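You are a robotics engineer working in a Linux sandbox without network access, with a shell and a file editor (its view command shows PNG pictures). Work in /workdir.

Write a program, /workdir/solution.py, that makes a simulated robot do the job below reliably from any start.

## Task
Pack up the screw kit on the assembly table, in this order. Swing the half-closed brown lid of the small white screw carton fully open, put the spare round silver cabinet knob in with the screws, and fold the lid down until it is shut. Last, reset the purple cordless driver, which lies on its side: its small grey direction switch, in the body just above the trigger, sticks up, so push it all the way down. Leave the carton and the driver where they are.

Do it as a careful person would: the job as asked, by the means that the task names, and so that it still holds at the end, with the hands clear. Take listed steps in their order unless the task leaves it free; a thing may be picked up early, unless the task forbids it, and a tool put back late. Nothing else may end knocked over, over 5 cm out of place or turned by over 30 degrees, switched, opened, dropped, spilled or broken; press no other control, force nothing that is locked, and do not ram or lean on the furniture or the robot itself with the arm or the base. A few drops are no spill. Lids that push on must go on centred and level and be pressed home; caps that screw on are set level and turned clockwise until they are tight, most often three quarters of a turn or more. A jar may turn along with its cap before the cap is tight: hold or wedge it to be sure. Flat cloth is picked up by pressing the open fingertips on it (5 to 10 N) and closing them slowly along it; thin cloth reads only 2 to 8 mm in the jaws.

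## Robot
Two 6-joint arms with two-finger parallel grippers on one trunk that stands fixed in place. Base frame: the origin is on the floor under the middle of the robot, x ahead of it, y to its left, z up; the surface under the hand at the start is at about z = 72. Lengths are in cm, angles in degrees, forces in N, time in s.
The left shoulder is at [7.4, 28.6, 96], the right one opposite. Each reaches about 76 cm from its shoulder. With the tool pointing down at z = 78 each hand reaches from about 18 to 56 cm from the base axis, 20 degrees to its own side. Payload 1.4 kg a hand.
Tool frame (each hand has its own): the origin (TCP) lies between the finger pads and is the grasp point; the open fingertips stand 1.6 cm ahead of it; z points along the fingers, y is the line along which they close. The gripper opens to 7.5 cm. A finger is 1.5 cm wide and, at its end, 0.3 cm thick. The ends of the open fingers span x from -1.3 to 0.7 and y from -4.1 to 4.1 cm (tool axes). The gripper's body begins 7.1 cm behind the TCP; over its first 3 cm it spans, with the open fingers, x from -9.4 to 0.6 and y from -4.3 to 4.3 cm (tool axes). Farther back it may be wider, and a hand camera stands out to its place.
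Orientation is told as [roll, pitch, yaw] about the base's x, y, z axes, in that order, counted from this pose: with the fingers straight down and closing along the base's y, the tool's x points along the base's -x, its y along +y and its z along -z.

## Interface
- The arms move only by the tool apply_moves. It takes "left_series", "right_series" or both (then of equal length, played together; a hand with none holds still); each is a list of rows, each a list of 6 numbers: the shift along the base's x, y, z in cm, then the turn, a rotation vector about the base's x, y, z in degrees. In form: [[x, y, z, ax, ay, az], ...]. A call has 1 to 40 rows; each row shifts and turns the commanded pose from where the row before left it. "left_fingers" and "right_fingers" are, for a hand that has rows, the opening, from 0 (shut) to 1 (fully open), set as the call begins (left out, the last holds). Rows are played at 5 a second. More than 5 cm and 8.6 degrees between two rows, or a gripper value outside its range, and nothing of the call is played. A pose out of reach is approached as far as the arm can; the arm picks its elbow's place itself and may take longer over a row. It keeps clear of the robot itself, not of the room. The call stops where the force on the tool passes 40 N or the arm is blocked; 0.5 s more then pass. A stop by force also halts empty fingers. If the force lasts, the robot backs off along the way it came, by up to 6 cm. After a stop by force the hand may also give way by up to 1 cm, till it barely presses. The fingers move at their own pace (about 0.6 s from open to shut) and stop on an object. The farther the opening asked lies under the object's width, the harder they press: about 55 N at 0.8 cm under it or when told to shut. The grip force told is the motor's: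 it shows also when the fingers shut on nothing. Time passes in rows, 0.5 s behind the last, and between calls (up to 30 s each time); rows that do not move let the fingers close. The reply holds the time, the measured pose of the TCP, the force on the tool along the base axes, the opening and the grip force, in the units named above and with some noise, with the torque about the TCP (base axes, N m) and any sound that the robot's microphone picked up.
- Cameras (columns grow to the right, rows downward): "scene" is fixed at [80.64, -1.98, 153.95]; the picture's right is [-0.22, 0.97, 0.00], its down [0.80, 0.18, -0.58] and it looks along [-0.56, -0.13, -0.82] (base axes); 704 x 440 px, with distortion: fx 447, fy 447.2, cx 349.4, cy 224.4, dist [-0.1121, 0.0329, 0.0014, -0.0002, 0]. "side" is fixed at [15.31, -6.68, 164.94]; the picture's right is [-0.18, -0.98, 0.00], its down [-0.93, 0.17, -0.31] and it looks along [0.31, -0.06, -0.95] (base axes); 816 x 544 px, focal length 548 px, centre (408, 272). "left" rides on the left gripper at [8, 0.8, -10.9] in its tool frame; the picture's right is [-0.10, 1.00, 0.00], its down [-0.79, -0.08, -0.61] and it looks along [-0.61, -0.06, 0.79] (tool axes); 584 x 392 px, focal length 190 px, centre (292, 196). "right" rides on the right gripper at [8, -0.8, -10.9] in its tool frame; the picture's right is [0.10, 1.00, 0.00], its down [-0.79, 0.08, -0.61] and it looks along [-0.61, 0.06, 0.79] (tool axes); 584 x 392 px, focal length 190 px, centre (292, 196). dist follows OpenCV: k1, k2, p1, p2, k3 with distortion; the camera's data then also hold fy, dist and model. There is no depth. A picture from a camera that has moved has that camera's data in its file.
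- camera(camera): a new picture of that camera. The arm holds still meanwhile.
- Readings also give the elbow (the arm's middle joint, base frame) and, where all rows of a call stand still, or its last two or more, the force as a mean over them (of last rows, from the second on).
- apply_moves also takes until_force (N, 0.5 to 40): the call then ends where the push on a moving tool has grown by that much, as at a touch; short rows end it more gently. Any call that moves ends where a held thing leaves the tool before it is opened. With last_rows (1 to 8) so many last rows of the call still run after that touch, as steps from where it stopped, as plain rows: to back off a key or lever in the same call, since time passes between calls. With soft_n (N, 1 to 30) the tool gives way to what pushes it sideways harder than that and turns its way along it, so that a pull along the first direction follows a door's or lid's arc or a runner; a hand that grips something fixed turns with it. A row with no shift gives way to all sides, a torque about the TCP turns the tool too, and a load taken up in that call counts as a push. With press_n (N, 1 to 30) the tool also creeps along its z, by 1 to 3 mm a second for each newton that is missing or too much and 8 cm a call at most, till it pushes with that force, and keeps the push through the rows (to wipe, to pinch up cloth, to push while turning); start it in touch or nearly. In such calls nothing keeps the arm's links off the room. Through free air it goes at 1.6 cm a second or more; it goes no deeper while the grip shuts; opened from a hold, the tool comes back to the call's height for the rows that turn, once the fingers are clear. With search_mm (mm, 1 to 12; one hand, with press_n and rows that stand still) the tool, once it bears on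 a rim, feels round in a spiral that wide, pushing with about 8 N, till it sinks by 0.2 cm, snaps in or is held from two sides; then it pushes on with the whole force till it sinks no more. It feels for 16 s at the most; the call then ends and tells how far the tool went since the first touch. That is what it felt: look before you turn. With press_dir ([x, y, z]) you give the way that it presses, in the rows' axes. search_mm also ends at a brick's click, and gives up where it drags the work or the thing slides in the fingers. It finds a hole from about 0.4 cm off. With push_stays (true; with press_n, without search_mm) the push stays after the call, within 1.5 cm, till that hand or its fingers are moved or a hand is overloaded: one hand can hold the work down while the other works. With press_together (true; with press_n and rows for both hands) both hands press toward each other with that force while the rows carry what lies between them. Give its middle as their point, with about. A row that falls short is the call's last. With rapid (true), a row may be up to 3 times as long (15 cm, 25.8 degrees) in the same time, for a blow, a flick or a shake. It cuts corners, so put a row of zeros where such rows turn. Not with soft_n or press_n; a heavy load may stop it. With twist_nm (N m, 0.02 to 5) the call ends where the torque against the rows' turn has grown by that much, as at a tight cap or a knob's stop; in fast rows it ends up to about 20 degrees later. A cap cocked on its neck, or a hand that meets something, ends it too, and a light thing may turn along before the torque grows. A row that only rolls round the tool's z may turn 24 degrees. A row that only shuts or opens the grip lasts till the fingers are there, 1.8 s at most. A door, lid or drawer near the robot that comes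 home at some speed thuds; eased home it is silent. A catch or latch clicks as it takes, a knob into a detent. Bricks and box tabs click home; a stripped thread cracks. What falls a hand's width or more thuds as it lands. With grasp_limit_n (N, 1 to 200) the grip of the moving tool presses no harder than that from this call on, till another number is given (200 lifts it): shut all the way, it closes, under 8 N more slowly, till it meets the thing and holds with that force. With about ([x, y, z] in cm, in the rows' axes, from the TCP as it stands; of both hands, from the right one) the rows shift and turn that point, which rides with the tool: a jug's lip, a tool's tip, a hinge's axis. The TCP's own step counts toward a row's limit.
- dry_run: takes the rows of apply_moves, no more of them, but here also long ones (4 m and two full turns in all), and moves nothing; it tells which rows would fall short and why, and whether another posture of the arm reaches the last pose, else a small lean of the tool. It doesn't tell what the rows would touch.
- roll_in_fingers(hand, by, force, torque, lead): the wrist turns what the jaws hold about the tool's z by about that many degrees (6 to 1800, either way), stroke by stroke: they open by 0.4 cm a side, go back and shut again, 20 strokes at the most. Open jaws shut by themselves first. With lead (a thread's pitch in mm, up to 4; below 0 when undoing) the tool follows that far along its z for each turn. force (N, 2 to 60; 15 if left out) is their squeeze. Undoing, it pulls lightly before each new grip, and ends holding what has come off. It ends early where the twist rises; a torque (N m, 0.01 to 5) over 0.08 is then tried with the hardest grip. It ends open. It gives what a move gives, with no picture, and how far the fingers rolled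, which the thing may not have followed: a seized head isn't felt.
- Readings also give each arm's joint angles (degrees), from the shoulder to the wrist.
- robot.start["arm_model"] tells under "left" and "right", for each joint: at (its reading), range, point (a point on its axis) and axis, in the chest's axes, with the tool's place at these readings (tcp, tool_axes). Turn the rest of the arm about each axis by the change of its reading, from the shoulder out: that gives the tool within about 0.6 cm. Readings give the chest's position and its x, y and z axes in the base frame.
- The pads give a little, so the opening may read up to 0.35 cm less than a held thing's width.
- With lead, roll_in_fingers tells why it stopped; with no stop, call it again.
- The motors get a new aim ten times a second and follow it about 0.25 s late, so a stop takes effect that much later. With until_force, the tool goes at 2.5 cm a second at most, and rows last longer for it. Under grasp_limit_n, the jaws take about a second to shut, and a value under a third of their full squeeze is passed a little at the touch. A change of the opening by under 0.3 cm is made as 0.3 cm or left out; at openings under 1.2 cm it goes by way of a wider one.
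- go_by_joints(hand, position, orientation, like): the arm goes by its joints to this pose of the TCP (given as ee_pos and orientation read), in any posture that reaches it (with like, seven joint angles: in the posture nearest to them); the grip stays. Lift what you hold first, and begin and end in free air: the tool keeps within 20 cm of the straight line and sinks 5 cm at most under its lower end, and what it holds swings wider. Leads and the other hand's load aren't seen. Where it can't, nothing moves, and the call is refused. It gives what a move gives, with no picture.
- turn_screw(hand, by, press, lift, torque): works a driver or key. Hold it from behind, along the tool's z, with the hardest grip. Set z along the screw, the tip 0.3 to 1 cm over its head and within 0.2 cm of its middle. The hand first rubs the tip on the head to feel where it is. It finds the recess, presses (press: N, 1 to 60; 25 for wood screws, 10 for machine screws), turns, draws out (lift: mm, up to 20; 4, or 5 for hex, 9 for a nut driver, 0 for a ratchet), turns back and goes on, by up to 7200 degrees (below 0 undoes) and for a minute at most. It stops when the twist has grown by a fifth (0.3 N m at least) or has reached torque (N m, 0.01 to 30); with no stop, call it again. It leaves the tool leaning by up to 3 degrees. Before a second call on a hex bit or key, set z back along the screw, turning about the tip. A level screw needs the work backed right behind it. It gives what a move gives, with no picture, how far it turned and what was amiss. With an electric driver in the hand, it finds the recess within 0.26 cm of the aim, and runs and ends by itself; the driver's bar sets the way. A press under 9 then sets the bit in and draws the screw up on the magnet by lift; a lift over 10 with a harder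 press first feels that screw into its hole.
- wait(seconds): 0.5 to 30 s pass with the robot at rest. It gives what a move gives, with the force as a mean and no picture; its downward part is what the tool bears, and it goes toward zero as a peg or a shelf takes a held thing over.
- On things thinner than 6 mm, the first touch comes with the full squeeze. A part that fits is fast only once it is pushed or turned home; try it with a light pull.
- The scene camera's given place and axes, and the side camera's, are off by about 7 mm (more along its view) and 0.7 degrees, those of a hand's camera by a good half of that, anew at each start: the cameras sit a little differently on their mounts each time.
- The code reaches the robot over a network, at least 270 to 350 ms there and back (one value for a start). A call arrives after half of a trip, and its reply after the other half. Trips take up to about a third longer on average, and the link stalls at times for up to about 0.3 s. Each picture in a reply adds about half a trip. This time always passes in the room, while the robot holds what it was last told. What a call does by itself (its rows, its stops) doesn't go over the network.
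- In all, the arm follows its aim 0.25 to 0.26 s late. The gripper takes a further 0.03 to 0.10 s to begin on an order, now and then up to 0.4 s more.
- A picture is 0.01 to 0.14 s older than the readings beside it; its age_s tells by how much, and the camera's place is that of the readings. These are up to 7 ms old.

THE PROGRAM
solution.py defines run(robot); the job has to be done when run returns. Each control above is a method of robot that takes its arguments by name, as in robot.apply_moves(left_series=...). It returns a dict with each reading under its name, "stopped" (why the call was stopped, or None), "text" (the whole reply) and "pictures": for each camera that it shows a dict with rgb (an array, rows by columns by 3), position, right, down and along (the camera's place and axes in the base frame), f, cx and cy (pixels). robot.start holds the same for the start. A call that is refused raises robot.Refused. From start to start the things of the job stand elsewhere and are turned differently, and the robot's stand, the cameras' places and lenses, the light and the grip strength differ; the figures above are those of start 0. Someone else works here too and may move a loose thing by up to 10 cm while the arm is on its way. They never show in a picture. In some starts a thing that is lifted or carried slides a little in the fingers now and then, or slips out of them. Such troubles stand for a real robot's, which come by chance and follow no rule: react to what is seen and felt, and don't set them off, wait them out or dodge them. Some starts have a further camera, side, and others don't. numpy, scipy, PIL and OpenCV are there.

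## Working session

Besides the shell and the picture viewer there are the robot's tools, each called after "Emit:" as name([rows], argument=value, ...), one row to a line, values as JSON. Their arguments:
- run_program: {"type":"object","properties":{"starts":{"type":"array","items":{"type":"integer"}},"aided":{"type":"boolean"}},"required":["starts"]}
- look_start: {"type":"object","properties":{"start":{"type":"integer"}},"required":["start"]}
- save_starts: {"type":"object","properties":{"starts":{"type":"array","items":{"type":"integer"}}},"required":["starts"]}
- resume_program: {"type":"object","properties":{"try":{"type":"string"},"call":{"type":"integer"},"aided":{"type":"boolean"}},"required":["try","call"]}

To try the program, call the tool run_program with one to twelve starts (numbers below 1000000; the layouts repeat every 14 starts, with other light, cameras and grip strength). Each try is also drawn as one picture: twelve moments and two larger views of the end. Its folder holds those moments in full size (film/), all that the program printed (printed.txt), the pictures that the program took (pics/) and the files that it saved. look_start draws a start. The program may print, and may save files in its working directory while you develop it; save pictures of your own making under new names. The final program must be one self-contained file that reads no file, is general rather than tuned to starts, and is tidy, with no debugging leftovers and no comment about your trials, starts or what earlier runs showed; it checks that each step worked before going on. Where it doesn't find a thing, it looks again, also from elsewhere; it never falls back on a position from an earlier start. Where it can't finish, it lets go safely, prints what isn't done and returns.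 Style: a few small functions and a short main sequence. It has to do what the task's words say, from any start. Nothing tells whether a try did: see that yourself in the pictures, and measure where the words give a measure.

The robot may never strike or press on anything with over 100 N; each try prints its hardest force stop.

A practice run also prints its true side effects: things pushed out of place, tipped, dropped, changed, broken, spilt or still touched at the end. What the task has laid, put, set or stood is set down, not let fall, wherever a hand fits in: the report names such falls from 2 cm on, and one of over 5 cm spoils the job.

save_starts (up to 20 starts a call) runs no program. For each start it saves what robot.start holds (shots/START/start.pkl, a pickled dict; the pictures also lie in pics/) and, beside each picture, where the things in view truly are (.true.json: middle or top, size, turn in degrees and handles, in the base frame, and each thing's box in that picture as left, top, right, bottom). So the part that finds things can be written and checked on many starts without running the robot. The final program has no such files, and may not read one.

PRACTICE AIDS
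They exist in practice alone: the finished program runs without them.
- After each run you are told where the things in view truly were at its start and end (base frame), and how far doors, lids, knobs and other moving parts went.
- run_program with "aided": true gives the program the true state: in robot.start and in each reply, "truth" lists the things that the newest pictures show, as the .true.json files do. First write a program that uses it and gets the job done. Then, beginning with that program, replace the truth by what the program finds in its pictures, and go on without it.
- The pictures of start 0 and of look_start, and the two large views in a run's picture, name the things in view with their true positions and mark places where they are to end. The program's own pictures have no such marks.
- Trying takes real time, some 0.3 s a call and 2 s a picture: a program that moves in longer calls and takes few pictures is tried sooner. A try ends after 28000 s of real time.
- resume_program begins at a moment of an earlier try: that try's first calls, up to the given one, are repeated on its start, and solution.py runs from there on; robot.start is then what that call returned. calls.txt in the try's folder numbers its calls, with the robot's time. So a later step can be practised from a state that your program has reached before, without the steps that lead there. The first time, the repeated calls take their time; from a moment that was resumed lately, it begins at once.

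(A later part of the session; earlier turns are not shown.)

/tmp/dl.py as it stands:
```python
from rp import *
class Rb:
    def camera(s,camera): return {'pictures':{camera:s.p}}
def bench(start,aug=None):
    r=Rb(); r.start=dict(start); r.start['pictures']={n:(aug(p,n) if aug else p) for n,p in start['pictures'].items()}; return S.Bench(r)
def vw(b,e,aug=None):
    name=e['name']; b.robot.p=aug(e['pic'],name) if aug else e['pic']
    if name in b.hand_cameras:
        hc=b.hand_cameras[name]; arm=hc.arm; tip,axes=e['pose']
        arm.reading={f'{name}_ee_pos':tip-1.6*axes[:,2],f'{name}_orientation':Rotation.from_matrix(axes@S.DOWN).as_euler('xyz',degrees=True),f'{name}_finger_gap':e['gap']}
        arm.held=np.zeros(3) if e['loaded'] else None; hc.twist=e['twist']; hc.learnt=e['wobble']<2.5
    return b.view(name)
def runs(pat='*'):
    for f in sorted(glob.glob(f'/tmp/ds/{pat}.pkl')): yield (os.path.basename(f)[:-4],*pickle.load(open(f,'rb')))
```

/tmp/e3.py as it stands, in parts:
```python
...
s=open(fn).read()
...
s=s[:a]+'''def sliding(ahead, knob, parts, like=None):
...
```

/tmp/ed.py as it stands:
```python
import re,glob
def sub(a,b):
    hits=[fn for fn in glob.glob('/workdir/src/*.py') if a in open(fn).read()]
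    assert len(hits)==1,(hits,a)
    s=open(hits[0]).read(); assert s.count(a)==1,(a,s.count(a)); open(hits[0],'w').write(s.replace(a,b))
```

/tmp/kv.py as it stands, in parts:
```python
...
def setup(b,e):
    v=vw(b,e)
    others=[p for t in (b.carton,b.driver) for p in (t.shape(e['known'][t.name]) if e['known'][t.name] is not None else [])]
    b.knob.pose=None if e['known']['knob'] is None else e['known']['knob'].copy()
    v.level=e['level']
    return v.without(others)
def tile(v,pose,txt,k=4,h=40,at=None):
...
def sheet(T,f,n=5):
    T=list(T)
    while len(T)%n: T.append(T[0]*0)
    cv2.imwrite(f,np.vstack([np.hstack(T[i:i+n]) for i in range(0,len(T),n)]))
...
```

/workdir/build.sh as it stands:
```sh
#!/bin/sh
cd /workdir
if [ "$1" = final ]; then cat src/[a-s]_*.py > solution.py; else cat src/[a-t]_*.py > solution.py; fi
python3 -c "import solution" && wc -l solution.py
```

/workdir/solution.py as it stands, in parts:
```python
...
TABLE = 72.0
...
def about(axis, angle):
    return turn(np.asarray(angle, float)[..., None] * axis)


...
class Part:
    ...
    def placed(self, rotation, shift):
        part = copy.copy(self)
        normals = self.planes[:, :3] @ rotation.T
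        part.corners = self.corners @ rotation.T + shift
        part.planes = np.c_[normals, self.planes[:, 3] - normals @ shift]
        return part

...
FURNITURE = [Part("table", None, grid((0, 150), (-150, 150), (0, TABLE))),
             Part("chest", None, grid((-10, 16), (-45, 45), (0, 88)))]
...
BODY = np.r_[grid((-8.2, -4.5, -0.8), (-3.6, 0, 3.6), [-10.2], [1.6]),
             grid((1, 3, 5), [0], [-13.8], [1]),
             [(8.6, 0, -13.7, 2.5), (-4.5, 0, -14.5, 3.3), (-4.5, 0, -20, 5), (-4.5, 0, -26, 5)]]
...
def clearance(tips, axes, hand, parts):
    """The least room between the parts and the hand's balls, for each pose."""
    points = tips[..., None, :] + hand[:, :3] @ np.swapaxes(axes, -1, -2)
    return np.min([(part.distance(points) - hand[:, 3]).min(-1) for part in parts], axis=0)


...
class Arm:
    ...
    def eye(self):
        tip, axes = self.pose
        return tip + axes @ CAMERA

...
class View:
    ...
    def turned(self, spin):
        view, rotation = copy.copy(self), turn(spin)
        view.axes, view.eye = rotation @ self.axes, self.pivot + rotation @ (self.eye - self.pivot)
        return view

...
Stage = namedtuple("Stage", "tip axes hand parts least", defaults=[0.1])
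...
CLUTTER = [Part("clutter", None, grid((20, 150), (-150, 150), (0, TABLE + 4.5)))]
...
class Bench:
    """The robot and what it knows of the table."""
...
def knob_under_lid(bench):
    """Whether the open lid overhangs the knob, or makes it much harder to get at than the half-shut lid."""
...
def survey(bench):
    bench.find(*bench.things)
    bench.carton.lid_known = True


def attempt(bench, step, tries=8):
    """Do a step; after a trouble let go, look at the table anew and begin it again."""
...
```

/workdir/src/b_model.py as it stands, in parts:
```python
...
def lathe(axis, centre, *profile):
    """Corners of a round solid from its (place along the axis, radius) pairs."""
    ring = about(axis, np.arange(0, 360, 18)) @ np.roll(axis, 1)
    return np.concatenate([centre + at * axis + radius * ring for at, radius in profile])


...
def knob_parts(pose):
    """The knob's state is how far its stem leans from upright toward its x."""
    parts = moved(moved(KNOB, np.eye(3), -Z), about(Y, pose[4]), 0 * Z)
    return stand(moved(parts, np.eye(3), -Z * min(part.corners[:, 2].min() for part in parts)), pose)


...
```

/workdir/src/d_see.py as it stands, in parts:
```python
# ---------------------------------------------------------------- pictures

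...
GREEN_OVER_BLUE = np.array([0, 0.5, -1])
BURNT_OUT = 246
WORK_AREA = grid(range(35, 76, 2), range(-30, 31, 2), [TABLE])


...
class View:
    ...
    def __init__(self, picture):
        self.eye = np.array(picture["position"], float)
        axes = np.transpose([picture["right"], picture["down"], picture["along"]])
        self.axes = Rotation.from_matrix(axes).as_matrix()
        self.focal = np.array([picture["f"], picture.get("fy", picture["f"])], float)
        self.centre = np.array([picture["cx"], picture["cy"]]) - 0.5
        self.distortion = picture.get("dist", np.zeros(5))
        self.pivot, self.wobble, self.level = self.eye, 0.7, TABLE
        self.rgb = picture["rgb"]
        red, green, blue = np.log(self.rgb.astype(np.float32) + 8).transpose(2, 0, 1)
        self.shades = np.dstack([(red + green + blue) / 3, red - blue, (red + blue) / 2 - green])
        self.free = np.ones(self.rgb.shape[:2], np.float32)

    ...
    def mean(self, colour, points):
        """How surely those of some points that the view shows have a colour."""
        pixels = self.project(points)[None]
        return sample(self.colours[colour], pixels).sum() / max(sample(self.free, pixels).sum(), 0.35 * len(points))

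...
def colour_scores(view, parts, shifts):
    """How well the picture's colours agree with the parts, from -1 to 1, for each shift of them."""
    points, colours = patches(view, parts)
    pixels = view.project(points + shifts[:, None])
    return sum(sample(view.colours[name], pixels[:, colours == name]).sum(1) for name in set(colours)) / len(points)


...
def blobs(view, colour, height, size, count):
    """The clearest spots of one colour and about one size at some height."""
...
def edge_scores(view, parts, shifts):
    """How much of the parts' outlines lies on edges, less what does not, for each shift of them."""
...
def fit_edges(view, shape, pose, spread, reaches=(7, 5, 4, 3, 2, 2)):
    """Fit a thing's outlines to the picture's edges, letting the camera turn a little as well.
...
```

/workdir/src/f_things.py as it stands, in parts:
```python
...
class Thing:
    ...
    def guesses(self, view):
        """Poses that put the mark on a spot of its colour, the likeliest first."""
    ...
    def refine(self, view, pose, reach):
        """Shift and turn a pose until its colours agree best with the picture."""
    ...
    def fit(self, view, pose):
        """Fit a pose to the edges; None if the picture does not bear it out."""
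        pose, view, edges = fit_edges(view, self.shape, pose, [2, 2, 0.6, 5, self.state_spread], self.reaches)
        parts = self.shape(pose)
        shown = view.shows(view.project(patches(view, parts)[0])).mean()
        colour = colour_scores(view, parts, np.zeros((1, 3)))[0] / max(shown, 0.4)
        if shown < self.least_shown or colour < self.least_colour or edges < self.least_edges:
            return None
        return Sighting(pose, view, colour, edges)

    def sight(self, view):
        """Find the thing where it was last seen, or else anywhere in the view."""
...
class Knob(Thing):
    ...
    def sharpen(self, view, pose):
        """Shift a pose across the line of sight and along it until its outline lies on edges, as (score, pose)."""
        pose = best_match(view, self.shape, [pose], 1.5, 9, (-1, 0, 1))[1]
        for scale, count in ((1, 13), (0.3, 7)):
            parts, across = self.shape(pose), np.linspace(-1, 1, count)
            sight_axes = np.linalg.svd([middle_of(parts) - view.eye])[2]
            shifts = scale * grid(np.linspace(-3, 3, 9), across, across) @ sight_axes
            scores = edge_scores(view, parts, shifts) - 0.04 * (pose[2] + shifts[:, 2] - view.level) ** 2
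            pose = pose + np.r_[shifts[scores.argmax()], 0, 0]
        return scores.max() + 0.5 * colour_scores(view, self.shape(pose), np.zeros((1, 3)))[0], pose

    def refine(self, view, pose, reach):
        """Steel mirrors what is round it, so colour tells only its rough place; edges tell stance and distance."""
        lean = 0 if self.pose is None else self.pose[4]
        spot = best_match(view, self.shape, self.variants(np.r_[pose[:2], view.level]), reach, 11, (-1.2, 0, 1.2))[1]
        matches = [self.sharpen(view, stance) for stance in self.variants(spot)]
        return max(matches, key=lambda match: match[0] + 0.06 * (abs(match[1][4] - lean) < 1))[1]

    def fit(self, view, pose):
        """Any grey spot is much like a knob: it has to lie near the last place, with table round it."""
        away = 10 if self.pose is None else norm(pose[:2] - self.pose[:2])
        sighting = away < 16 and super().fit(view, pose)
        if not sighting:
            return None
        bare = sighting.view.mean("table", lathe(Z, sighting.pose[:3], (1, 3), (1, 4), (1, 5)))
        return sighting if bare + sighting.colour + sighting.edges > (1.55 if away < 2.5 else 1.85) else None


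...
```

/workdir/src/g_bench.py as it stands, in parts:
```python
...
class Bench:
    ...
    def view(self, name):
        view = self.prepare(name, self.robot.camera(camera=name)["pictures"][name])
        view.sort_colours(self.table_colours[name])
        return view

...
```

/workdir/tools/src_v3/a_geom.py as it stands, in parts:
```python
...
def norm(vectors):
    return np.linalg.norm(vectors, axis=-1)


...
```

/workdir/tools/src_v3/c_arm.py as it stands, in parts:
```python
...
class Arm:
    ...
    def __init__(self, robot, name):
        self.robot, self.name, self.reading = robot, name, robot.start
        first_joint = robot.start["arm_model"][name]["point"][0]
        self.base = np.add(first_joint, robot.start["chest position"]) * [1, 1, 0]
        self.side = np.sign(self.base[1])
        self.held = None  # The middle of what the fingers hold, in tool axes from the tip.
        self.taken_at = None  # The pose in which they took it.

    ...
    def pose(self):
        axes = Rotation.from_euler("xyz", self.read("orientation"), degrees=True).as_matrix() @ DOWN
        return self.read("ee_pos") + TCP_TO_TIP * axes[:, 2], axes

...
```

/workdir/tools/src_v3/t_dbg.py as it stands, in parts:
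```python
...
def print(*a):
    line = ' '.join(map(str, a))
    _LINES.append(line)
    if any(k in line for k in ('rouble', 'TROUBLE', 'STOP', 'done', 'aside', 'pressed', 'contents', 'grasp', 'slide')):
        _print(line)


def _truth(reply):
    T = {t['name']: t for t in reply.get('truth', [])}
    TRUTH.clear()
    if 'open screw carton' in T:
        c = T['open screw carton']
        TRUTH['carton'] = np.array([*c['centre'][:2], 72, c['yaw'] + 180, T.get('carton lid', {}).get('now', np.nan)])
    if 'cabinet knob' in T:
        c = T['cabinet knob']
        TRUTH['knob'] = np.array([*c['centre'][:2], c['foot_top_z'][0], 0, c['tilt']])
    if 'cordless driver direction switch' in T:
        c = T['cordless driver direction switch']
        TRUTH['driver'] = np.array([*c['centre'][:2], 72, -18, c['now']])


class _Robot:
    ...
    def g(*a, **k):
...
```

View /tmp/m1.png

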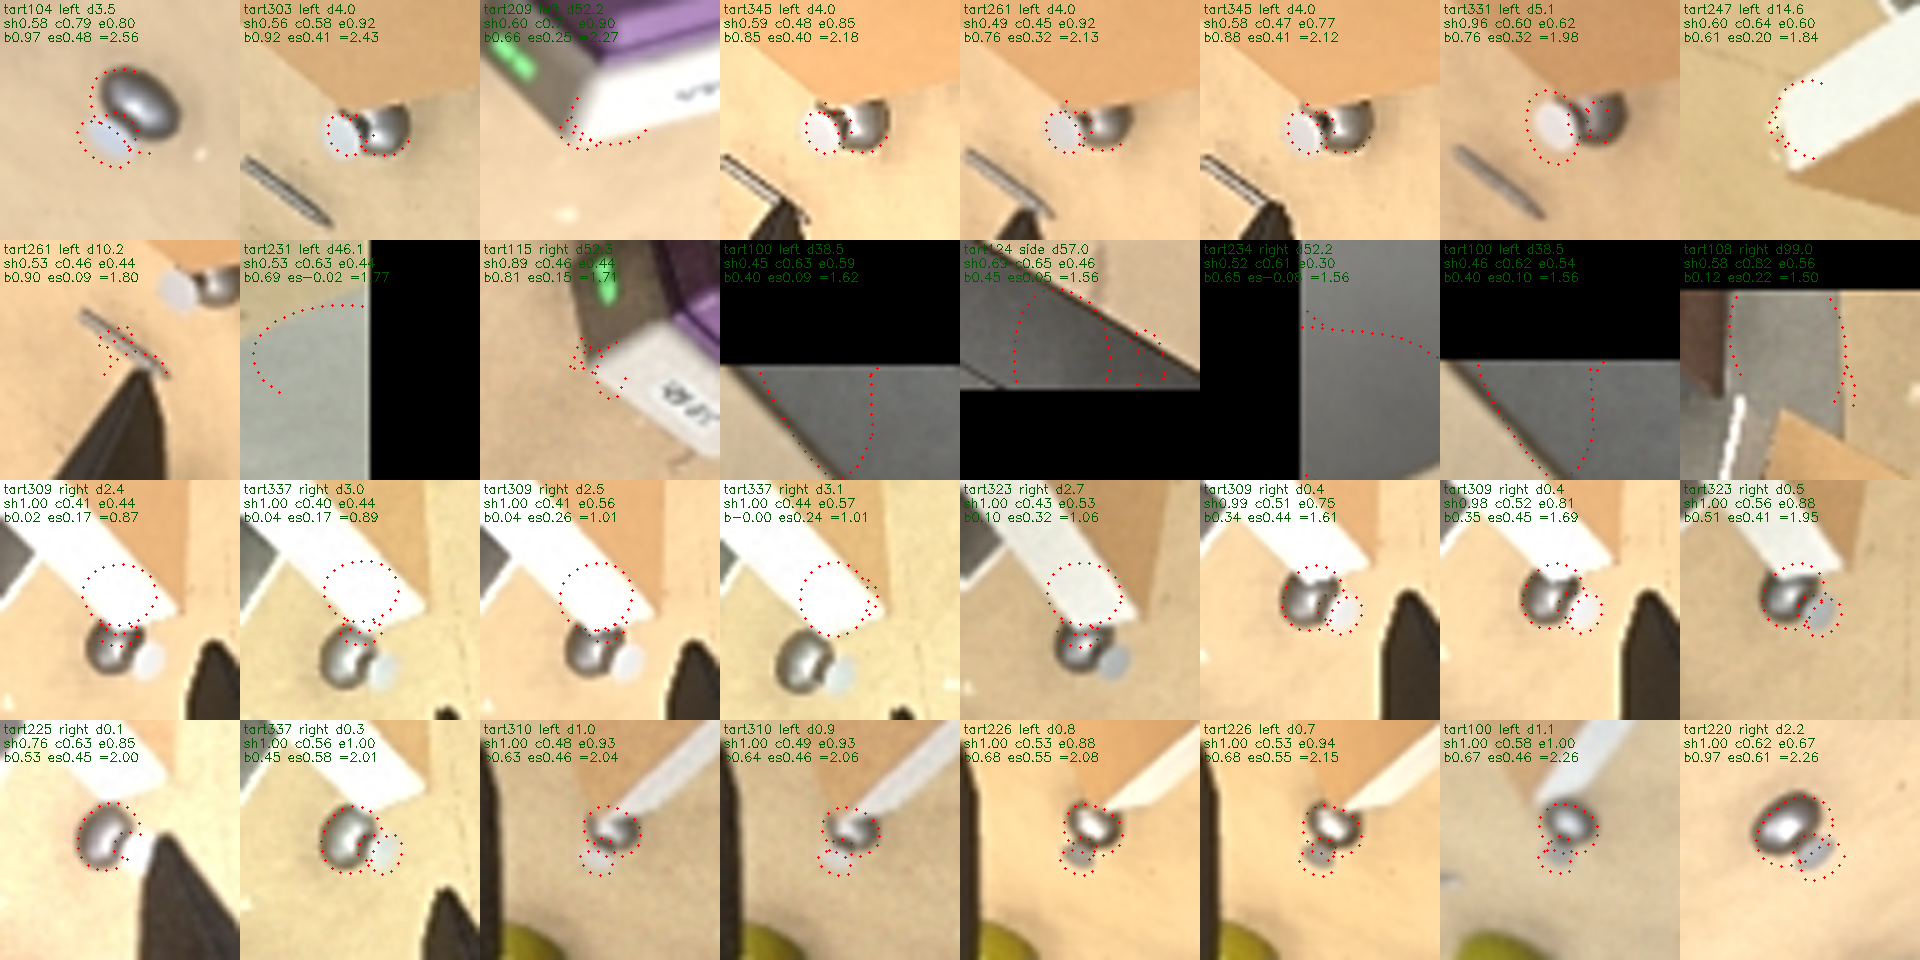

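```bash
cd /tmp && python3 - <<'E'
from ed import sub
sub('''        bare = sighting.view.mean("table", lathe(Z, sighting.pose[:3], (1, 3), (1, 4), (1, 5)))
        return sighting if bare + sighting.colour + sighting.edges > (1.55 if away < 2.5 else 1.85) else None''',
'''        bare = sighting.view.mean("table", lathe(Z, sighting.pose[:3], (1, 3), (1, 4), (1, 5)))
        outlined = edge_scores(sighting.view, self.shape(sighting.pose), STILL)[0]
        return sighting if bare + sighting.colour + 3 * outlined > (1.85 if away < 2.5 else 2.15) else None''')
sub("colour_scores(view, parts, np.zeros((1, 3)))[0]","colour_scores(view, parts, STILL)[0]")
sub("colour_scores(view, self.shape(pose), np.zeros((1, 3)))[0]","colour_scores(view, self.shape(pose), STILL)[0]")
sub("BURNT_OUT = 246\n","BURNT_OUT = 246\nSTILL = np.zeros((1, 3))\n")
E
cd /workdir && ./build.sh && cd /tmp && cat > ly.py <<'E'
from kv import *
T=[]
for f in sorted(glob.glob('/workdir/runs/0*/log.pkl')):
    if int(f.split('/')[-2][:3])<16: continue
    try: L=pickle.load(open(f,'rb'))
    except Exception: continue
    st=L[0]; n=0
    if 'arm_model' not in st or len(st['pictures'])<3: continue
    for i,e in enumerate(L[1:],1):
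        if not isinstance(e,dict) or 'known' not in e or not e.get('truth') or e.get('loaded',False): continue
        name=list(e['pictures'])[0]; k={t['name']:t for t in e['truth']}.get('cabinet knob'); p=e['pictures'][name]
        nxt=L[i+1]['known'] if i+1<len(L) and 'known' in L[i+1] else e['known']
        if not k or k['tilt']<20 or nxt['carton'] is None or S.norm(k['centre'][:2]-nxt['carton'][:2])<6.5 or (name in MOUNT and ('twist' not in e or S.norm(np.array(p['position'])-k['centre'])>24)): continue
        n+=1
        if n>4: break
        x=dict(name=name,pic=p,pose=e.get('pose'),gap=e.get('gap'),loaded=False,twist=e.get('twist'),wobble=e.get('wobble'),known=nxt,level=72.)
        b=bench(st); v=setup(b,x); b.knob.pose=None; s=b.knob.sight(v)
        if s:
            bare=s.view.mean('table',S.lathe(S.Z,s.pose[:3],(1,3),(1,4),(1,5))); es=S.edge_scores(s.view,S.knob_parts(s.pose),S.STILL)[0]
        T.append(tile(s.view if s else v,s.pose if s else np.r_[k['centre'][:2],72,0,0],f"{f[-20:-8]} {name} t{k['tilt']}\n"+(f"{s.pose[4]:.0f} c{s.colour:.2f} b{bare:.2f} es{es:.2f}\n={s.colour+bare+3*es:.2f}" if s else 'unseen'),*((10,12) if name not in MOUNT else (3,40))))
sheet(T[:32],'/tmp/m1.png',8)
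E
python3 ly.py
```

```text
1745 solution.py
```

View /tmp/m1.png

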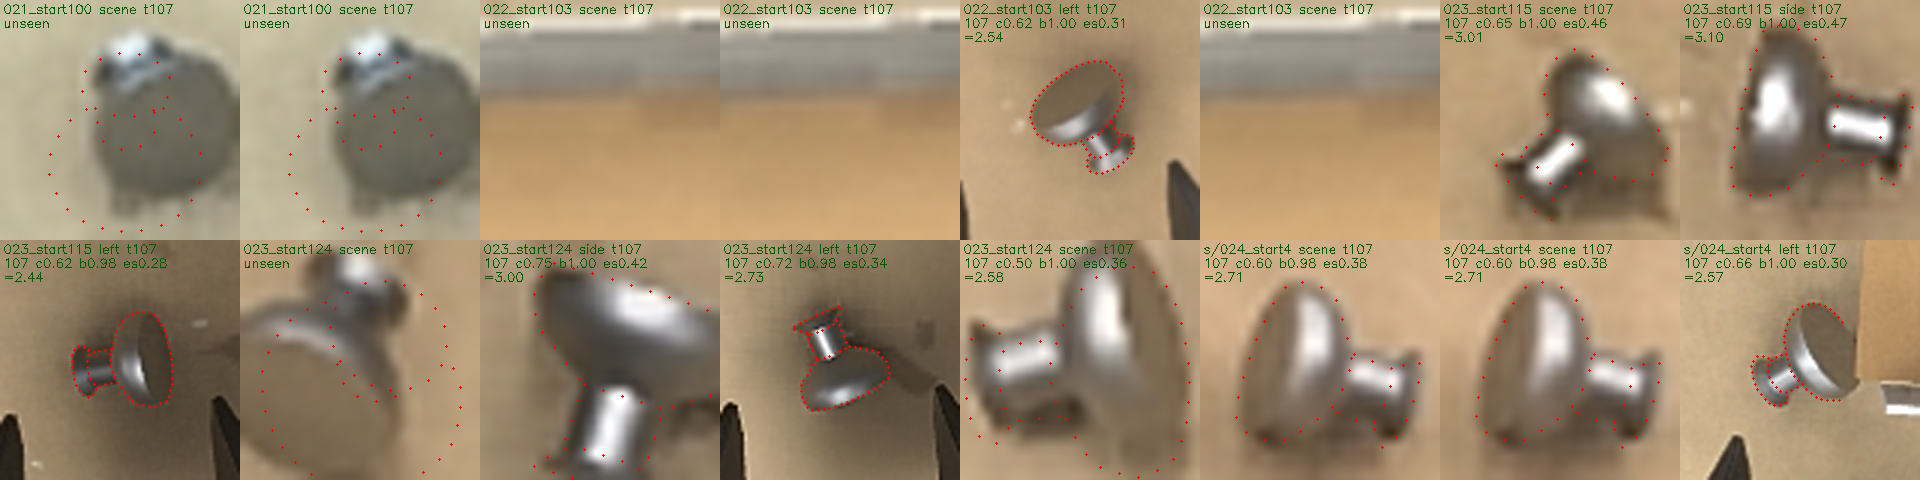

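```bash
cd /tmp && python3 - <<'E'
from kv import *
for f in ('021_start100','023_start124'):
    L=pickle.load(open(f'/workdir/runs/{f}/log.pkl','rb')); st=L[0]
    for i,e in enumerate(L[1:],1):
        name=list(e['pictures'])[0]; k={t['name']:t for t in e['truth']}.get('cabinet knob')
        if name=='scene' and k and k['tilt']>20:
            nxt=L[i+1]['known']; b=bench(st); v=setup(b,dict(name=name,pic=e['pictures'][name],known=nxt,level=72.)); b.knob.pose=None
            print(f,k['centre'],S.blobs(v,'steel',72.6,3,6)[:,:2].tolist(),[g[:2].round(0).tolist() for g in b.knob.guesses(v)])
            p=b.knob.refine(v,np.r_[k['centre'][:2],72,0,0],3.); p,v,edges=S.fit_edges(v,S.knob_parts,p,[2,2,.6,5,.001],S.Knob.reaches); parts=S.knob_parts(p)
            print(p,S.colour_scores(v,parts,S.STILL),edges,S.edge_scores(v,parts,S.STILL))
            for mix in (0.3,0.5):
                v.colours['x']=np.maximum(v.colours['steel'],mix*v.colours['dark']); print(mix,S.blobs(v,'x',72.6,3,10)[:,:2].tolist())
            break
E
```

```text
021_start100 [53.4, 8.4, 73.3] [[59.0, 41.0], [24.5, 6.0], [28.0, -27.0], [22.5, 22.5], [24.5, 3.0], [20.0, 21.5]] [[59.0, 41.0], [25.0, 3.0], [28.0, -27.0]]
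[ 52.55   8.52  72.01 239.86 107.  ] [0.43] 0.875 [0.44]
0.3 [[59.0, 41.0], [28.0, -27.0], [24.5, 6.0], [25.0, 3.0], [22.5, 22.5], [80.0, -9.5], [51.0, 7.0], [24.0, -11.0], [24.0, -23.0], [31.0, -50.0]]
0.5 [[59.0, 41.0], [28.0, -27.0], [24.5, 6.0], [25.0, 3.0], [80.0, -9.5], [22.5, 22.5], [51.0, 7.0], [24.0, -11.0], [24.0, -23.0], [31.0, -50.0]]
023_start124 [42.6, 18.8, 73.3] [[39.5, 36.5], [29.5, 45.0], [29.5, 35.5], [24.0, 17.0], [24.5, 1.5], [26.5, -0.5]] [[39.0, 36.0], [31.0, 35.0], [24.0, 17.0]]
[ 43.19  18.23  71.98 200.59 107.  ] [0.51] 0.88 [0.45]
0.3 [[39.5, 36.5], [29.5, 45.0], [29.5, 35.5], [24.0, 17.0], [42.0, 17.5], [26.5, -0.5], [24.5, 1.5], [23.0, 26.5], [22.5, 31.0], [33.0, -49.5]]
0.5 [[39.5, 36.5], [29.5, 45.0], [29.5, 35.5], [42.0, 17.5], [26.5, -0.5], [24.5, 17.0], [23.0, 26.5], [22.5, 31.0], [33.0, -49.5], [23.5, 23.5]]
```

```bash
cd /tmp && python3 - <<'E'
from dl import *
import collections
D=collections.defaultdict(list)
for f in sorted(glob.glob('/workdir/runs/0*/log.pkl')):
    if int(f.split('/')[-2][:3])<30: continue
    try: L=pickle.load(open(f,'rb'))
    except Exception: continue
    for name in ('left','right'):
        E=[e for e in L[1:] if isinstance(e,dict) and 'twist' in e and name in e['pictures']]
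        for a,b in zip(E,E[1:]):
            ra,rb=(Rotation.from_matrix(x['twist']).as_rotvec(degrees=True) for x in (a,b))
            if S.norm(ra-rb)>1e-6: D[a['tag']].append([S.norm(rb),S.norm(rb-ra) if S.norm(ra)>0 else np.nan,*rb])
for k,v in D.items():
    v=np.array(v); print(k,len(v),'size',np.percentile(v[:,0],[10,50,90]),'change',np.nanpercentile(v[:,1],[10,50,90]),'mean',v[:,2:].mean(0))
E
```

```text
pick_knob 84 size [1.29 2.93 6.27] change [0.48 1.07 2.08] mean [0.38 1.24 0.43]
sweep_lid 194 size [1.08 2.33 3.89] change [0.54 1.26 2.49] mean [-0.25 -0.84  0.05]
pack_knob 49 size [0.89 2.35 4.02] change [0.4  1.06 2.16] mean [ 0.38  0.02 -0.08]
knob_packed 50 size [1.   2.64 4.99] change [0.43 1.36 2.14] mean [0.31 0.21 0.05]
raise_lid 88 size [1.23 2.46 5.29] change [0.52 1.06 2.03] mean [ 0.47 -0.59  0.14]
reset_switch 48 size [0.92 2.13 3.37] change [0.98 1.61 2.5 ] mean [-0.21 -0.1   0.17]
switch_height 48 size [0.96 2.08 3.37] change [0.16 0.43 1.06] mean [-0.26  0.19  0.13]
find 57 size [2.15 5.52 6.97] change [0.83 1.82 3.37] mean [2.11 3.53 1.36]
push_knob 3 size [0.8  1.36 2.59] change [0.38 0.74 1.1 ] mean [1.22 0.49 0.75]
slide_knob 7 size [1.41 1.92 5.86] change [1.64 1.91 2.19] mean [ 1.1   2.08 -0.11]
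```

```bash
cd /tmp && python3 - <<'E'
from ed import sub
sub('''        self.held = None  # The middle''','''        self.twist = np.eye(3)  # How the hand is really turned about its tip, from how it is read to be.
        self.held = None  # The middle''')
sub("self.twist, self.level, self.learnt = np.eye(3), TABLE, False","self.level, self.learnt = TABLE, False")
sub("return view.turned(Rotation.from_matrix(self.twist)","return view.turned(Rotation.from_matrix(self.arm.twist)")
sub("self.twist = sighting.view.axes @ view.axes.T @ self.twist","self.arm.twist = sighting.view.axes @ view.axes.T @ self.arm.twist")
sub("real = bench.hand_cameras[arm.name].twist @ axes","real = arm.twist @ axes")
sub("b.hand_cameras[camera].twist","arm.twist")
sub('''            rooms = [clearance(tips[at, batch], axes[at, batch], *stage[2:4]) for at, stage in enumerate(stages)]
''','''            rooms = [clearance(tips[at, batch], arm.twist @ axes[at, batch], stage.hand, stage.parts)
                     for at, stage in enumerate(stages)]
''')
sub('''def middle_of(parts):''','''def levelled(parts, level):
    """The parts with the table, and what may lie about on it, at some height."""
    return [part.placed(np.eye(3), (level - TABLE) * Z) if part.name in ("table", "clutter") else part
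            for part in parts]


def middle_of(parts):''')
sub('''    spot = np.r_[head[:2], knob[2] + (0.6 if lying else 1.55)]
''','''    spot, parts = np.r_[head[:2], knob[2] + (0.6 if lying else 1.55)], levelled(parts, knob[2])
''')
sub('''        merit += np.minimum(clearance(tips, axes, BODY, CLUTTER), 0) - 4 * (axes[:, :, 1] @ stem) ** 2''',
'''        merit += over_clutter(tips, arm.twist @ axes, knob[2]) - 4 * (axes[:, :, 1] @ stem) ** 2''')
sub('''        merit += np.minimum(clearance(last, axes, BODY, CLUTTER), 0)
''','''        merit += over_clutter(last, arm.twist @ axes, knob[2])
''')
sub('''knob[2] + (0.8 if lying else 1.5)]
''','''knob[2] + (0.8 if lying else 1.5)]
    parts, furniture = levelled(parts, knob[2]), levelled(FURNITURE, knob[2])
''')
sub("Stage(last, axes, hand, FURNITURE)","Stage(last, axes, hand, furniture)")
sub('''def grasping(knob, parts, like=None):''','''def over_clutter(tips, axes, level):
    """The merit of poses for keeping the hand's body above whatever else may lie on the table."""
    return np.minimum(clearance(tips, axes, BODY, levelled(CLUTTER, level)), 0)


def grasping(knob, parts, like=None):''')
sub('''    spots = bench.knob.pose[:3] + np.c_[x, y, 0 * x]
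''','''    spots = np.r_[bench.knob.pose[:2], min(bench.knob.pose[2], TABLE + 0.5)] + np.c_[x, y, 0 * x]
''')
sub("local = (hand[:, :3] - arm.held) @ np.swapaxes(axes, -1, -2) @ about(Z, carton[3]) + 2.6 * Z",
    "local = (hand[:, :3] - arm.held) @ np.swapaxes(arm.twist @ axes, -1, -2) @ about(Z, carton[3]) + 2.6 * Z")
E
sed -i 's/hc.twist=e/arm.twist=hc.twist=e/' /tmp/dl.py
cd /workdir && ./build.sh && cat >> solution.py <<'E'


def _run(robot):
    b = Bench(robot)
    survey(b)
    print('done', knob_under_lid(b), attempt(b, move_knob_aside, 3))
E
python3 -c "import solution"
```

```text
1759 solution.py
```

Emit:
run_program(starts=[303,331,317,345,261,309], aided=true)

```text
start 303: the program ran to its end; ended at 150 s after 46 calls; force stops 0; side effects: cabinet knob was let fall 3 cm into its place; picture: runs/068_start303/film.png
truly, at the start (base frame, cm): carton lid middle [55.8, 2.9, 83.1], turned to 39.8 degrees (shut 0.0, open 170.0); cabinet knob middle [66.5, 9.6, 73.3], turned 90.0 degrees; open screw carton middle [55.9, 2.1, 75.7], turned 95.0 degrees; cordless driver direction switch middle [62.2, -16.0, 75.5], slid to 0.8 (shut 0.0, open 0.8); carcass screw middle [51.7, 0.4, 72.8], turned 101.0 degrees; carcass screw middle [53.9, 1.1, 72.8], turned 96.0 degrees; carcass screw middle [55.6, 3.4, 72.8], turned 93.0 degrees; carcass screw middle [58.1, 1.3, 72.8], turned 100.0 degrees; carcass screw middle [60.2, 3.4, 72.8], turned 102.0 degrees
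truly, at the end (base frame, cm): carton lid middle [55.8, 2.9, 83.1], turned to 39.8 degrees (shut 0.0, open 170.0); cabinet knob middle [67.2, 9.7, 73.3], turned 85.0 degrees; open screw carton middle [55.9, 2.1, 75.7], turned 95.0 degrees; cordless driver direction switch middle [62.2, -16.0, 75.5], slid to 0.8 (shut 0.0, open 0.8)
truly, parts that move: carton lid turns from 0 (shut) to 170 (open) degrees: 39.8 at the start, 39.8 to 39.8 on the way, 39.8 at the end; cordless driver direction switch slides from 0 (shut) to 8 (open) mm: 8 at the start, 8 to 8 on the way, 8 at the end; cordless driver trigger slides from 0 (shut) to 8 (open) mm: -0 at the start, -0 to -0 on the way, -0 at the end; cordless driver chuck turns from 0 (shut) to 360 (open) degrees: -0 at the start, -0 to -0 on the way, -0 at the end; battery release button turns from 0 (shut) to 10 (open) degrees: -0 at the start, -0 to -0 on the way, -0 at the end
move_knob_aside 10.6
   grasp left gap 5.2 bank -0.03 slant 44 [-14.  76.  26.  39. -23. -24.]
Trouble: the knob is not in the fingers.
move_knob_aside 82.7
   grasp left gap 5.1 bank 0.03 slant 50 [-14.  76.  28.  32. -29. -30.]
  STOP left stopped in row 7 (left hand): the held thing left the tool; the commanded pose is now the measured one | []
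Trouble: the knob is not in the fingers.
move_knob_aside 140.0
Trouble: 'NoneType' object is not subscriptable.
done True False

start 331: the program ran to its end; ended at 106 s after 35 calls; force stops 0; side effects: none; picture: runs/068_start331/film.png
truly, at the start (base frame, cm): carton lid middle [55.8, 2.9, 83.1], turned to 39.8 degrees (shut 0.0, open 170.0); cabinet knob middle [66.5, 9.6, 73.3], turned 90.0 degrees; open screw carton middle [55.9, 2.1, 75.7], turned 95.0 degrees; cordless driver direction switch middle [62.2, -16.0, 75.5], slid to 0.8 (shut 0.0, open 0.8); carcass screw middle [51.7, 0.4, 72.8], turned 101.0 degrees; carcass screw middle [53.9, 1.1, 72.8], turned 96.0 degrees; carcass screw middle [55.6, 3.4, 72.8], turned 93.0 degrees; battery pack middle [59.0, -29.7, 75.7], turned -18.0 degrees; cordless driver middle [63.5, -19.2, 75.2], turned -18.0 degrees; carcass screw middle [58.1, 1.3, 72.8], turned 100.0 degrees; cordless driver trigger middle [64.4, -18.3, 75.1], slid to -0.0 (shut 0.0, open 0.8)
truly, at the end (base frame, cm): carton lid middle [55.8, 2.9, 83.1], turned to 39.8 degrees (shut 0.0, open 170.0); cabinet knob middle [62.2, 24.4, 73.3], turned 110.0 degrees; open screw carton middle [55.9, 2.1, 75.7], turned 95.0 degrees; cordless driver direction switch middle [62.2, -16.0, 75.5], slid to 0.8 (shut 0.0, open 0.8); tape measure middle [75.9, 21.1, 73.7], turned 130.0 degrees; driver bit middle [72.5, 12.5, 72.3], turned 138.0 degrees; carcass screw middle [55.6, 3.4, 72.8], turned 93.0 degrees; carcass screw middle [53.9, 1.1, 72.8], turned 96.0 degrees; carcass screw middle [51.7, 0.4, 72.8], turned 101.0 degrees; cordless driver middle [63.5, -19.2, 75.2], turned -18.0 degrees
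truly, parts that move: carton lid turns from 0 (shut) to 170 (open) degrees: 39.8 at the start, 39.8 to 39.8 on the way, 39.8 at the end; cordless driver direction switch slides from 0 (shut) to 8 (open) mm: 8 at the start, 8 to 8 on the way, 8 at the end; cordless driver trigger slides from 0 (shut) to 8 (open) mm: -0 at the start, -0 to -0 on the way, -0 at the end; cordless driver chuck turns from 0 (shut) to 360 (open) degrees: -0 at the start, -0 to -0 on the way, -0 at the end; battery release button turns from 0 (shut) to 10 (open) degrees: -0 at the start, -0 to -0 on the way, -0 at the end
move_knob_aside 11.2
   grasp left gap 5.2 bank 0.03 slant 44 [-15.  76.  27.  39. -23. -29.]
Trouble: the left hand does not get to its place.
move_knob_aside 61.7
   grasp left gap 5.2 bank 0.04 slant 46 [-14.  78.  24.  41. -28. -35.]
  STOP left None | ["left hand out of reach, approached as far as the arm can: row 1 (row 1: the arm can't take that pose from this posture; short by 0.0 cm and 4.0 degrees)"]
done True True

start 317: the program ran to its end; ended at 59 s after 20 calls; force stops 0; side effects: none; picture: runs/068_start317/film.png
truly, at the start (base frame, cm): carton lid middle [55.8, 2.9, 83.1], turned to 39.8 degrees (shut 0.0, open 170.0); cabinet knob middle [66.5, 9.6, 73.3], turned 90.0 degrees; open screw carton middle [55.9, 2.1, 75.7], turned 95.0 degrees; cordless driver direction switch middle [62.2, -16.0, 75.5], slid to 0.8 (shut 0.0, open 0.8); carcass screw middle [51.7, 0.4, 72.8], turned 101.0 degrees; carcass screw middle [53.9, 1.1, 72.8], turned 96.0 degrees; battery pack middle [59.0, -29.7, 75.7], turned -18.0 degrees; cordless driver middle [63.5, -19.2, 75.2], turned -18.0 degrees; carcass screw middle [58.1, 1.3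, 72.8], turned 100.0 degrees; cordless driver trigger middle [64.4, -18.3, 75.1], slid to -0.0 (shut 0.0, open 0.8)
truly, at the end (base frame, cm): carton lid middle [55.8, 2.9, 83.1], turned to 39.8 degrees (shut 0.0, open 170.0); cabinet knob middle [61.5, 24.4, 73.3], turned 104.0 degrees; open screw carton middle [55.9, 2.1, 75.7], turned 95.0 degrees; cordless driver direction switch middle [62.2, -16.0, 75.5], slid to 0.8 (shut 0.0, open 0.8); tape measure middle [75.9, 21.1, 73.7], turned 130.0 degrees; driver bit middle [72.5, 12.5, 72.3], turned 138.0 degrees; carcass screw middle [58.1, 1.3, 72.8], turned 100.0 degrees; carcass screw middle [53.9, 1.1, 72.8], turned 96.0 degrees; carcass screw middle [51.7, 0.4, 72.8], turned 101.0 degrees; cordless driver middle [63.5, -19.2, 75.2], turned -18.0 degrees
truly, parts that move: carton lid turns from 0 (shut) to 170 (open) degrees: 39.8 at the start, 39.8 to 39.8 on the way, 39.8 at the end; cordless driver direction switch slides from 0 (shut) to 8 (open) mm: 8 at the start, 8 to 8 on the way, 8 at the end; cordless driver trigger slides from 0 (shut) to 8 (open) mm: -0 at the start, -0 to -0 on the way, -0 at the end; cordless driver chuck turns from 0 (shut) to 360 (open) degrees: -0 at the start, -0 to -0 on the way, -0 at the end; battery release button turns from 0 (shut) to 10 (open) degrees: -0 at the start, -0 to -0 on the way, -0 at the end
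move_knob_aside 10.8
   grasp left gap 5.2 bank -0.28 slant 36 [ -9.  80.  25.  48. -25. 111.]
done True True

start 345: the program ran to its end; ended at 59 s after 20 calls; force stops 0; side effects: none; picture: runs/068_start345/film.png
truly, at the start (base frame, cm): carton lid middle [55.8, 2.9, 83.1], turned to 39.8 degrees (shut 0.0, open 170.0); cabinet knob middle [66.5, 9.6, 73.3], turned 90.0 degrees; open screw carton middle [55.9, 2.1, 75.7], turned 95.0 degrees; cordless driver direction switch middle [62.2, -16.0, 75.5], slid to 0.8 (shut 0.0, open 0.8); carcass screw middle [51.7, 0.4, 72.8], turned 101.0 degrees; carcass screw middle [53.9, 1.1, 72.8], turned 96.0 degrees; carcass screw middle [55.6, 3.4, 72.8], turned 93.0 degrees; carcass screw middle [58.1, 1.3, 72.8], turned 100.0 degrees; carcass screw middle [60.2, 3.4, 72.8], turned 102.0 degrees
truly, at the end (base frame, cm): carton lid middle [55.8, 2.9, 83.1], turned to 39.8 degrees (shut 0.0, open 170.0); cabinet knob middle [59.7, 25.0, 73.3], turned 106.0 degrees; open screw carton middle [55.9, 2.1, 75.7], turned 95.0 degrees; cordless driver direction switch middle [62.2, -16.0, 75.5], slid to 0.8 (shut 0.0, open 0.8); tape measure middle [75.9, 21.1, 73.7], turned 130.0 degrees; driver bit middle [72.5, 12.5, 72.3], turned 138.0 degrees; carcass screw middle [55.6, 3.4, 72.8], turned 93.0 degrees; carcass screw middle [60.2, 3.4, 72.8], turned 102.0 degrees; carcass screw middle [58.1, 1.3, 72.8], turned 100.0 degrees; carcass screw middle [53.9, 1.1, 72.8], turned 96.0 degrees; carcass screw middle [51.7, 0.4, 72.8], turned 101.0 degrees; cordless driver middle [63.4, -19.2, 75.2], turned -18.0 degrees
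truly, parts that move: carton lid turns from 0 (shut) to 170 (open) degrees: 39.8 at the start, 39.8 to 39.8 on the way, 39.8 at the end; cordless driver direction switch slides from 0 (shut) to 8 (open) mm: 8 at the start, 8 to 8 on the way, 8 at the end; cordless driver trigger slides from 0 (shut) to 8 (open) mm: -0 at the start, -0 to -0 on the way, -0 at the end; cordless driver chuck turns from 0 (shut) to 360 (open) degrees: -0 at the start, -0 to -0 on the way, -0 at the end
move_knob_aside 10.9
   grasp left gap 5.2 bank -0.03 slant 44 [-14.  76.  26.  39. -23. -24.]
done True True

start 261: the program ran to its end; ended at 105 s after 34 calls; force stops 0; side effects: none; picture: runs/068_start261/film.png
truly, at the start (base frame, cm): carton lid middle [55.8, 2.9, 83.1], turned to 39.8 degrees (shut 0.0, open 170.0); cabinet knob middle [66.5, 9.6, 73.3], turned 90.0 degrees; open screw carton middle [55.9, 2.1, 75.7], turned 95.0 degrees; cordless driver direction switch middle [62.2, -16.0, 75.5], slid to 0.8 (shut 0.0, open 0.8); carcass screw middle [51.7, 0.4, 72.8], turned 101.0 degrees; carcass screw middle [55.6, 3.4, 72.8], turned 93.0 degrees; carcass screw middle [58.1, 1.3, 72.8], turned 100.0 degrees; carcass screw middle [60.2, 3.4, 72.8], turned 102.0 degrees
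truly, at the end (base frame, cm): carton lid middle [55.8, 2.9, 83.1], turned to 39.8 degrees (shut 0.0, open 170.0); cabinet knob middle [61.5, 24.5, 73.3], turned 105.0 degrees; open screw carton middle [55.9, 2.1, 75.7], turned 95.0 degrees; cordless driver direction switch middle [62.2, -16.0, 75.5], slid to 0.8 (shut 0.0, open 0.8); tape measure middle [75.9, 21.1, 73.7], turned 130.0 degrees; driver bit middle [72.5, 12.5, 72.3], turned 138.0 degrees; carcass screw middle [55.6, 3.4, 72.8], turned 93.0 degrees; carcass screw middle [58.1, 1.3, 72.8], turned 100.0 degrees; carcass screw middle [51.7, 0.4, 72.8], turned 101.0 degrees; cordless driver middle [63.4, -19.2, 75.2], turned -18.0 degrees
truly, parts that move: carton lid turns from 0 (shut) to 170 (open) degrees: 39.8 at the start, 39.8 to 39.8 on the way, 39.8 at the end; cordless driver direction switch slides from 0 (shut) to 8 (open) mm: 8 at the start, 8 to 8 on the way, 8 at the end; cordless driver trigger slides from 0 (shut) to 8 (open) mm: -0 at the start, -0 to -0 on the way, -0 at the end; cordless driver chuck turns from 0 (shut) to 360 (open) degrees: -0 at the start, -0 to -0 on the way, -0 at the end; battery release button turns from 0 (shut) to 10 (open) degrees: -0 at the start, -0 to -0 on the way, -0 at the end
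move_knob_aside 11.1
   grasp left gap 5.2 bank -0.29 slant 31 [-11.  79.  23.  52. -19. 112.]
Trouble: the left hand does not get to its place.
move_knob_aside 60.0
   grasp left gap 5.2 bank -0.28 slant 36 [ -9.  80.  25.  49. -25. 111.]
done True True

start 309: the program ran to its end; ended at 57 s after 20 calls; force stops 0; side effects: none; picture: runs/068_start309/film.png
truly, at the start (base frame, cm): carton lid middle [51.9, 4.5, 83.1], turned to 39.8 degrees (shut 0.0, open 170.0); cabinet knob middle [69.2, -0.9, 73.3], turned -121.0 degrees; open screw carton middle [51.8, 3.7, 75.7], turned 80.0 degrees; cordless driver direction switch middle [67.2, -16.0, 75.5], slid to 0.8 (shut 0.0, open 0.8); carcass screw middle [47.4, 3.1, 72.8], turned 87.0 degrees; carcass screw middle [53.7, 2.4, 72.8], turned 86.0 degrees; carcass screw middle [56.3, 3.9, 72.8], turned 87.0 degrees; battery pack middle [64.0, -29.7, 75.7], turned -18.0 degrees
truly, at the end (base frame, cm): carton lid middle [51.9, 4.5, 83.1], turned to 39.8 degrees (shut 0.0, open 170.0); cabinet knob middle [53.5, -9.2, 73.3], turned -122.0 degrees; open screw carton middle [51.8, 3.7, 75.7], turned 80.0 degrees; cordless driver direction switch middle [67.2, -16.0, 75.5], slid to 0.8 (shut 0.0, open 0.8); carcass screw middle [53.7, 2.4, 72.8], turned 86.0 degrees; carcass screw middle [47.4, 3.1, 72.8], turned 87.0 degrees; carcass screw middle [56.3, 3.9, 72.8], turned 87.0 degrees; cordless driver middle [68.5, -19.2, 75.2], turned -18.0 degrees; cordless driver trigger middle [69.4, -18.3, 75.1], slid to -0.0 (shut 0.0, open 0.8); battery pack middle [64.0, -29.7, 75.7], turned -18.0 degrees; battery release button middle [69.5, -31.7, 75.7], turned to -0.0 degrees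 (shut 0.0, open 10.0); cordless driver chuck middle [79.5, -16.5, 74.9], turned to -0.0 degrees (shut 0.0, open 360.0); driver bit middle [77.5, 12.5, 72.3], turned 138.0 degrees
truly, parts that move: carton lid turns from 0 (shut) to 170 (open) degrees: 39.8 at the start, 39.8 to 39.8 on the way, 39.8 at the end; cordless driver direction switch slides from 0 (shut) to 8 (open) mm: 8 at the start, 8 to 8 on the way, 8 at the end; cordless driver trigger slides from 0 (shut) to 8 (open) mm: -0 at the start, -0 to -0 on the way, -0 at the end; cordless driver chuck turns from 0 (shut) to 360 (open) degrees: -0 at the start, -0 to -0 on the way, -0 at the end; battery release button turns from 0 (shut) to 10 (open) degrees: -0 at the start, -0 to -0 on the way, -0 at the end
move_knob_aside 10.6
   grasp right gap 5.2 bank 0.05 slant 55 [23. 82. 25. 18.  6.  1.]
done False True
```

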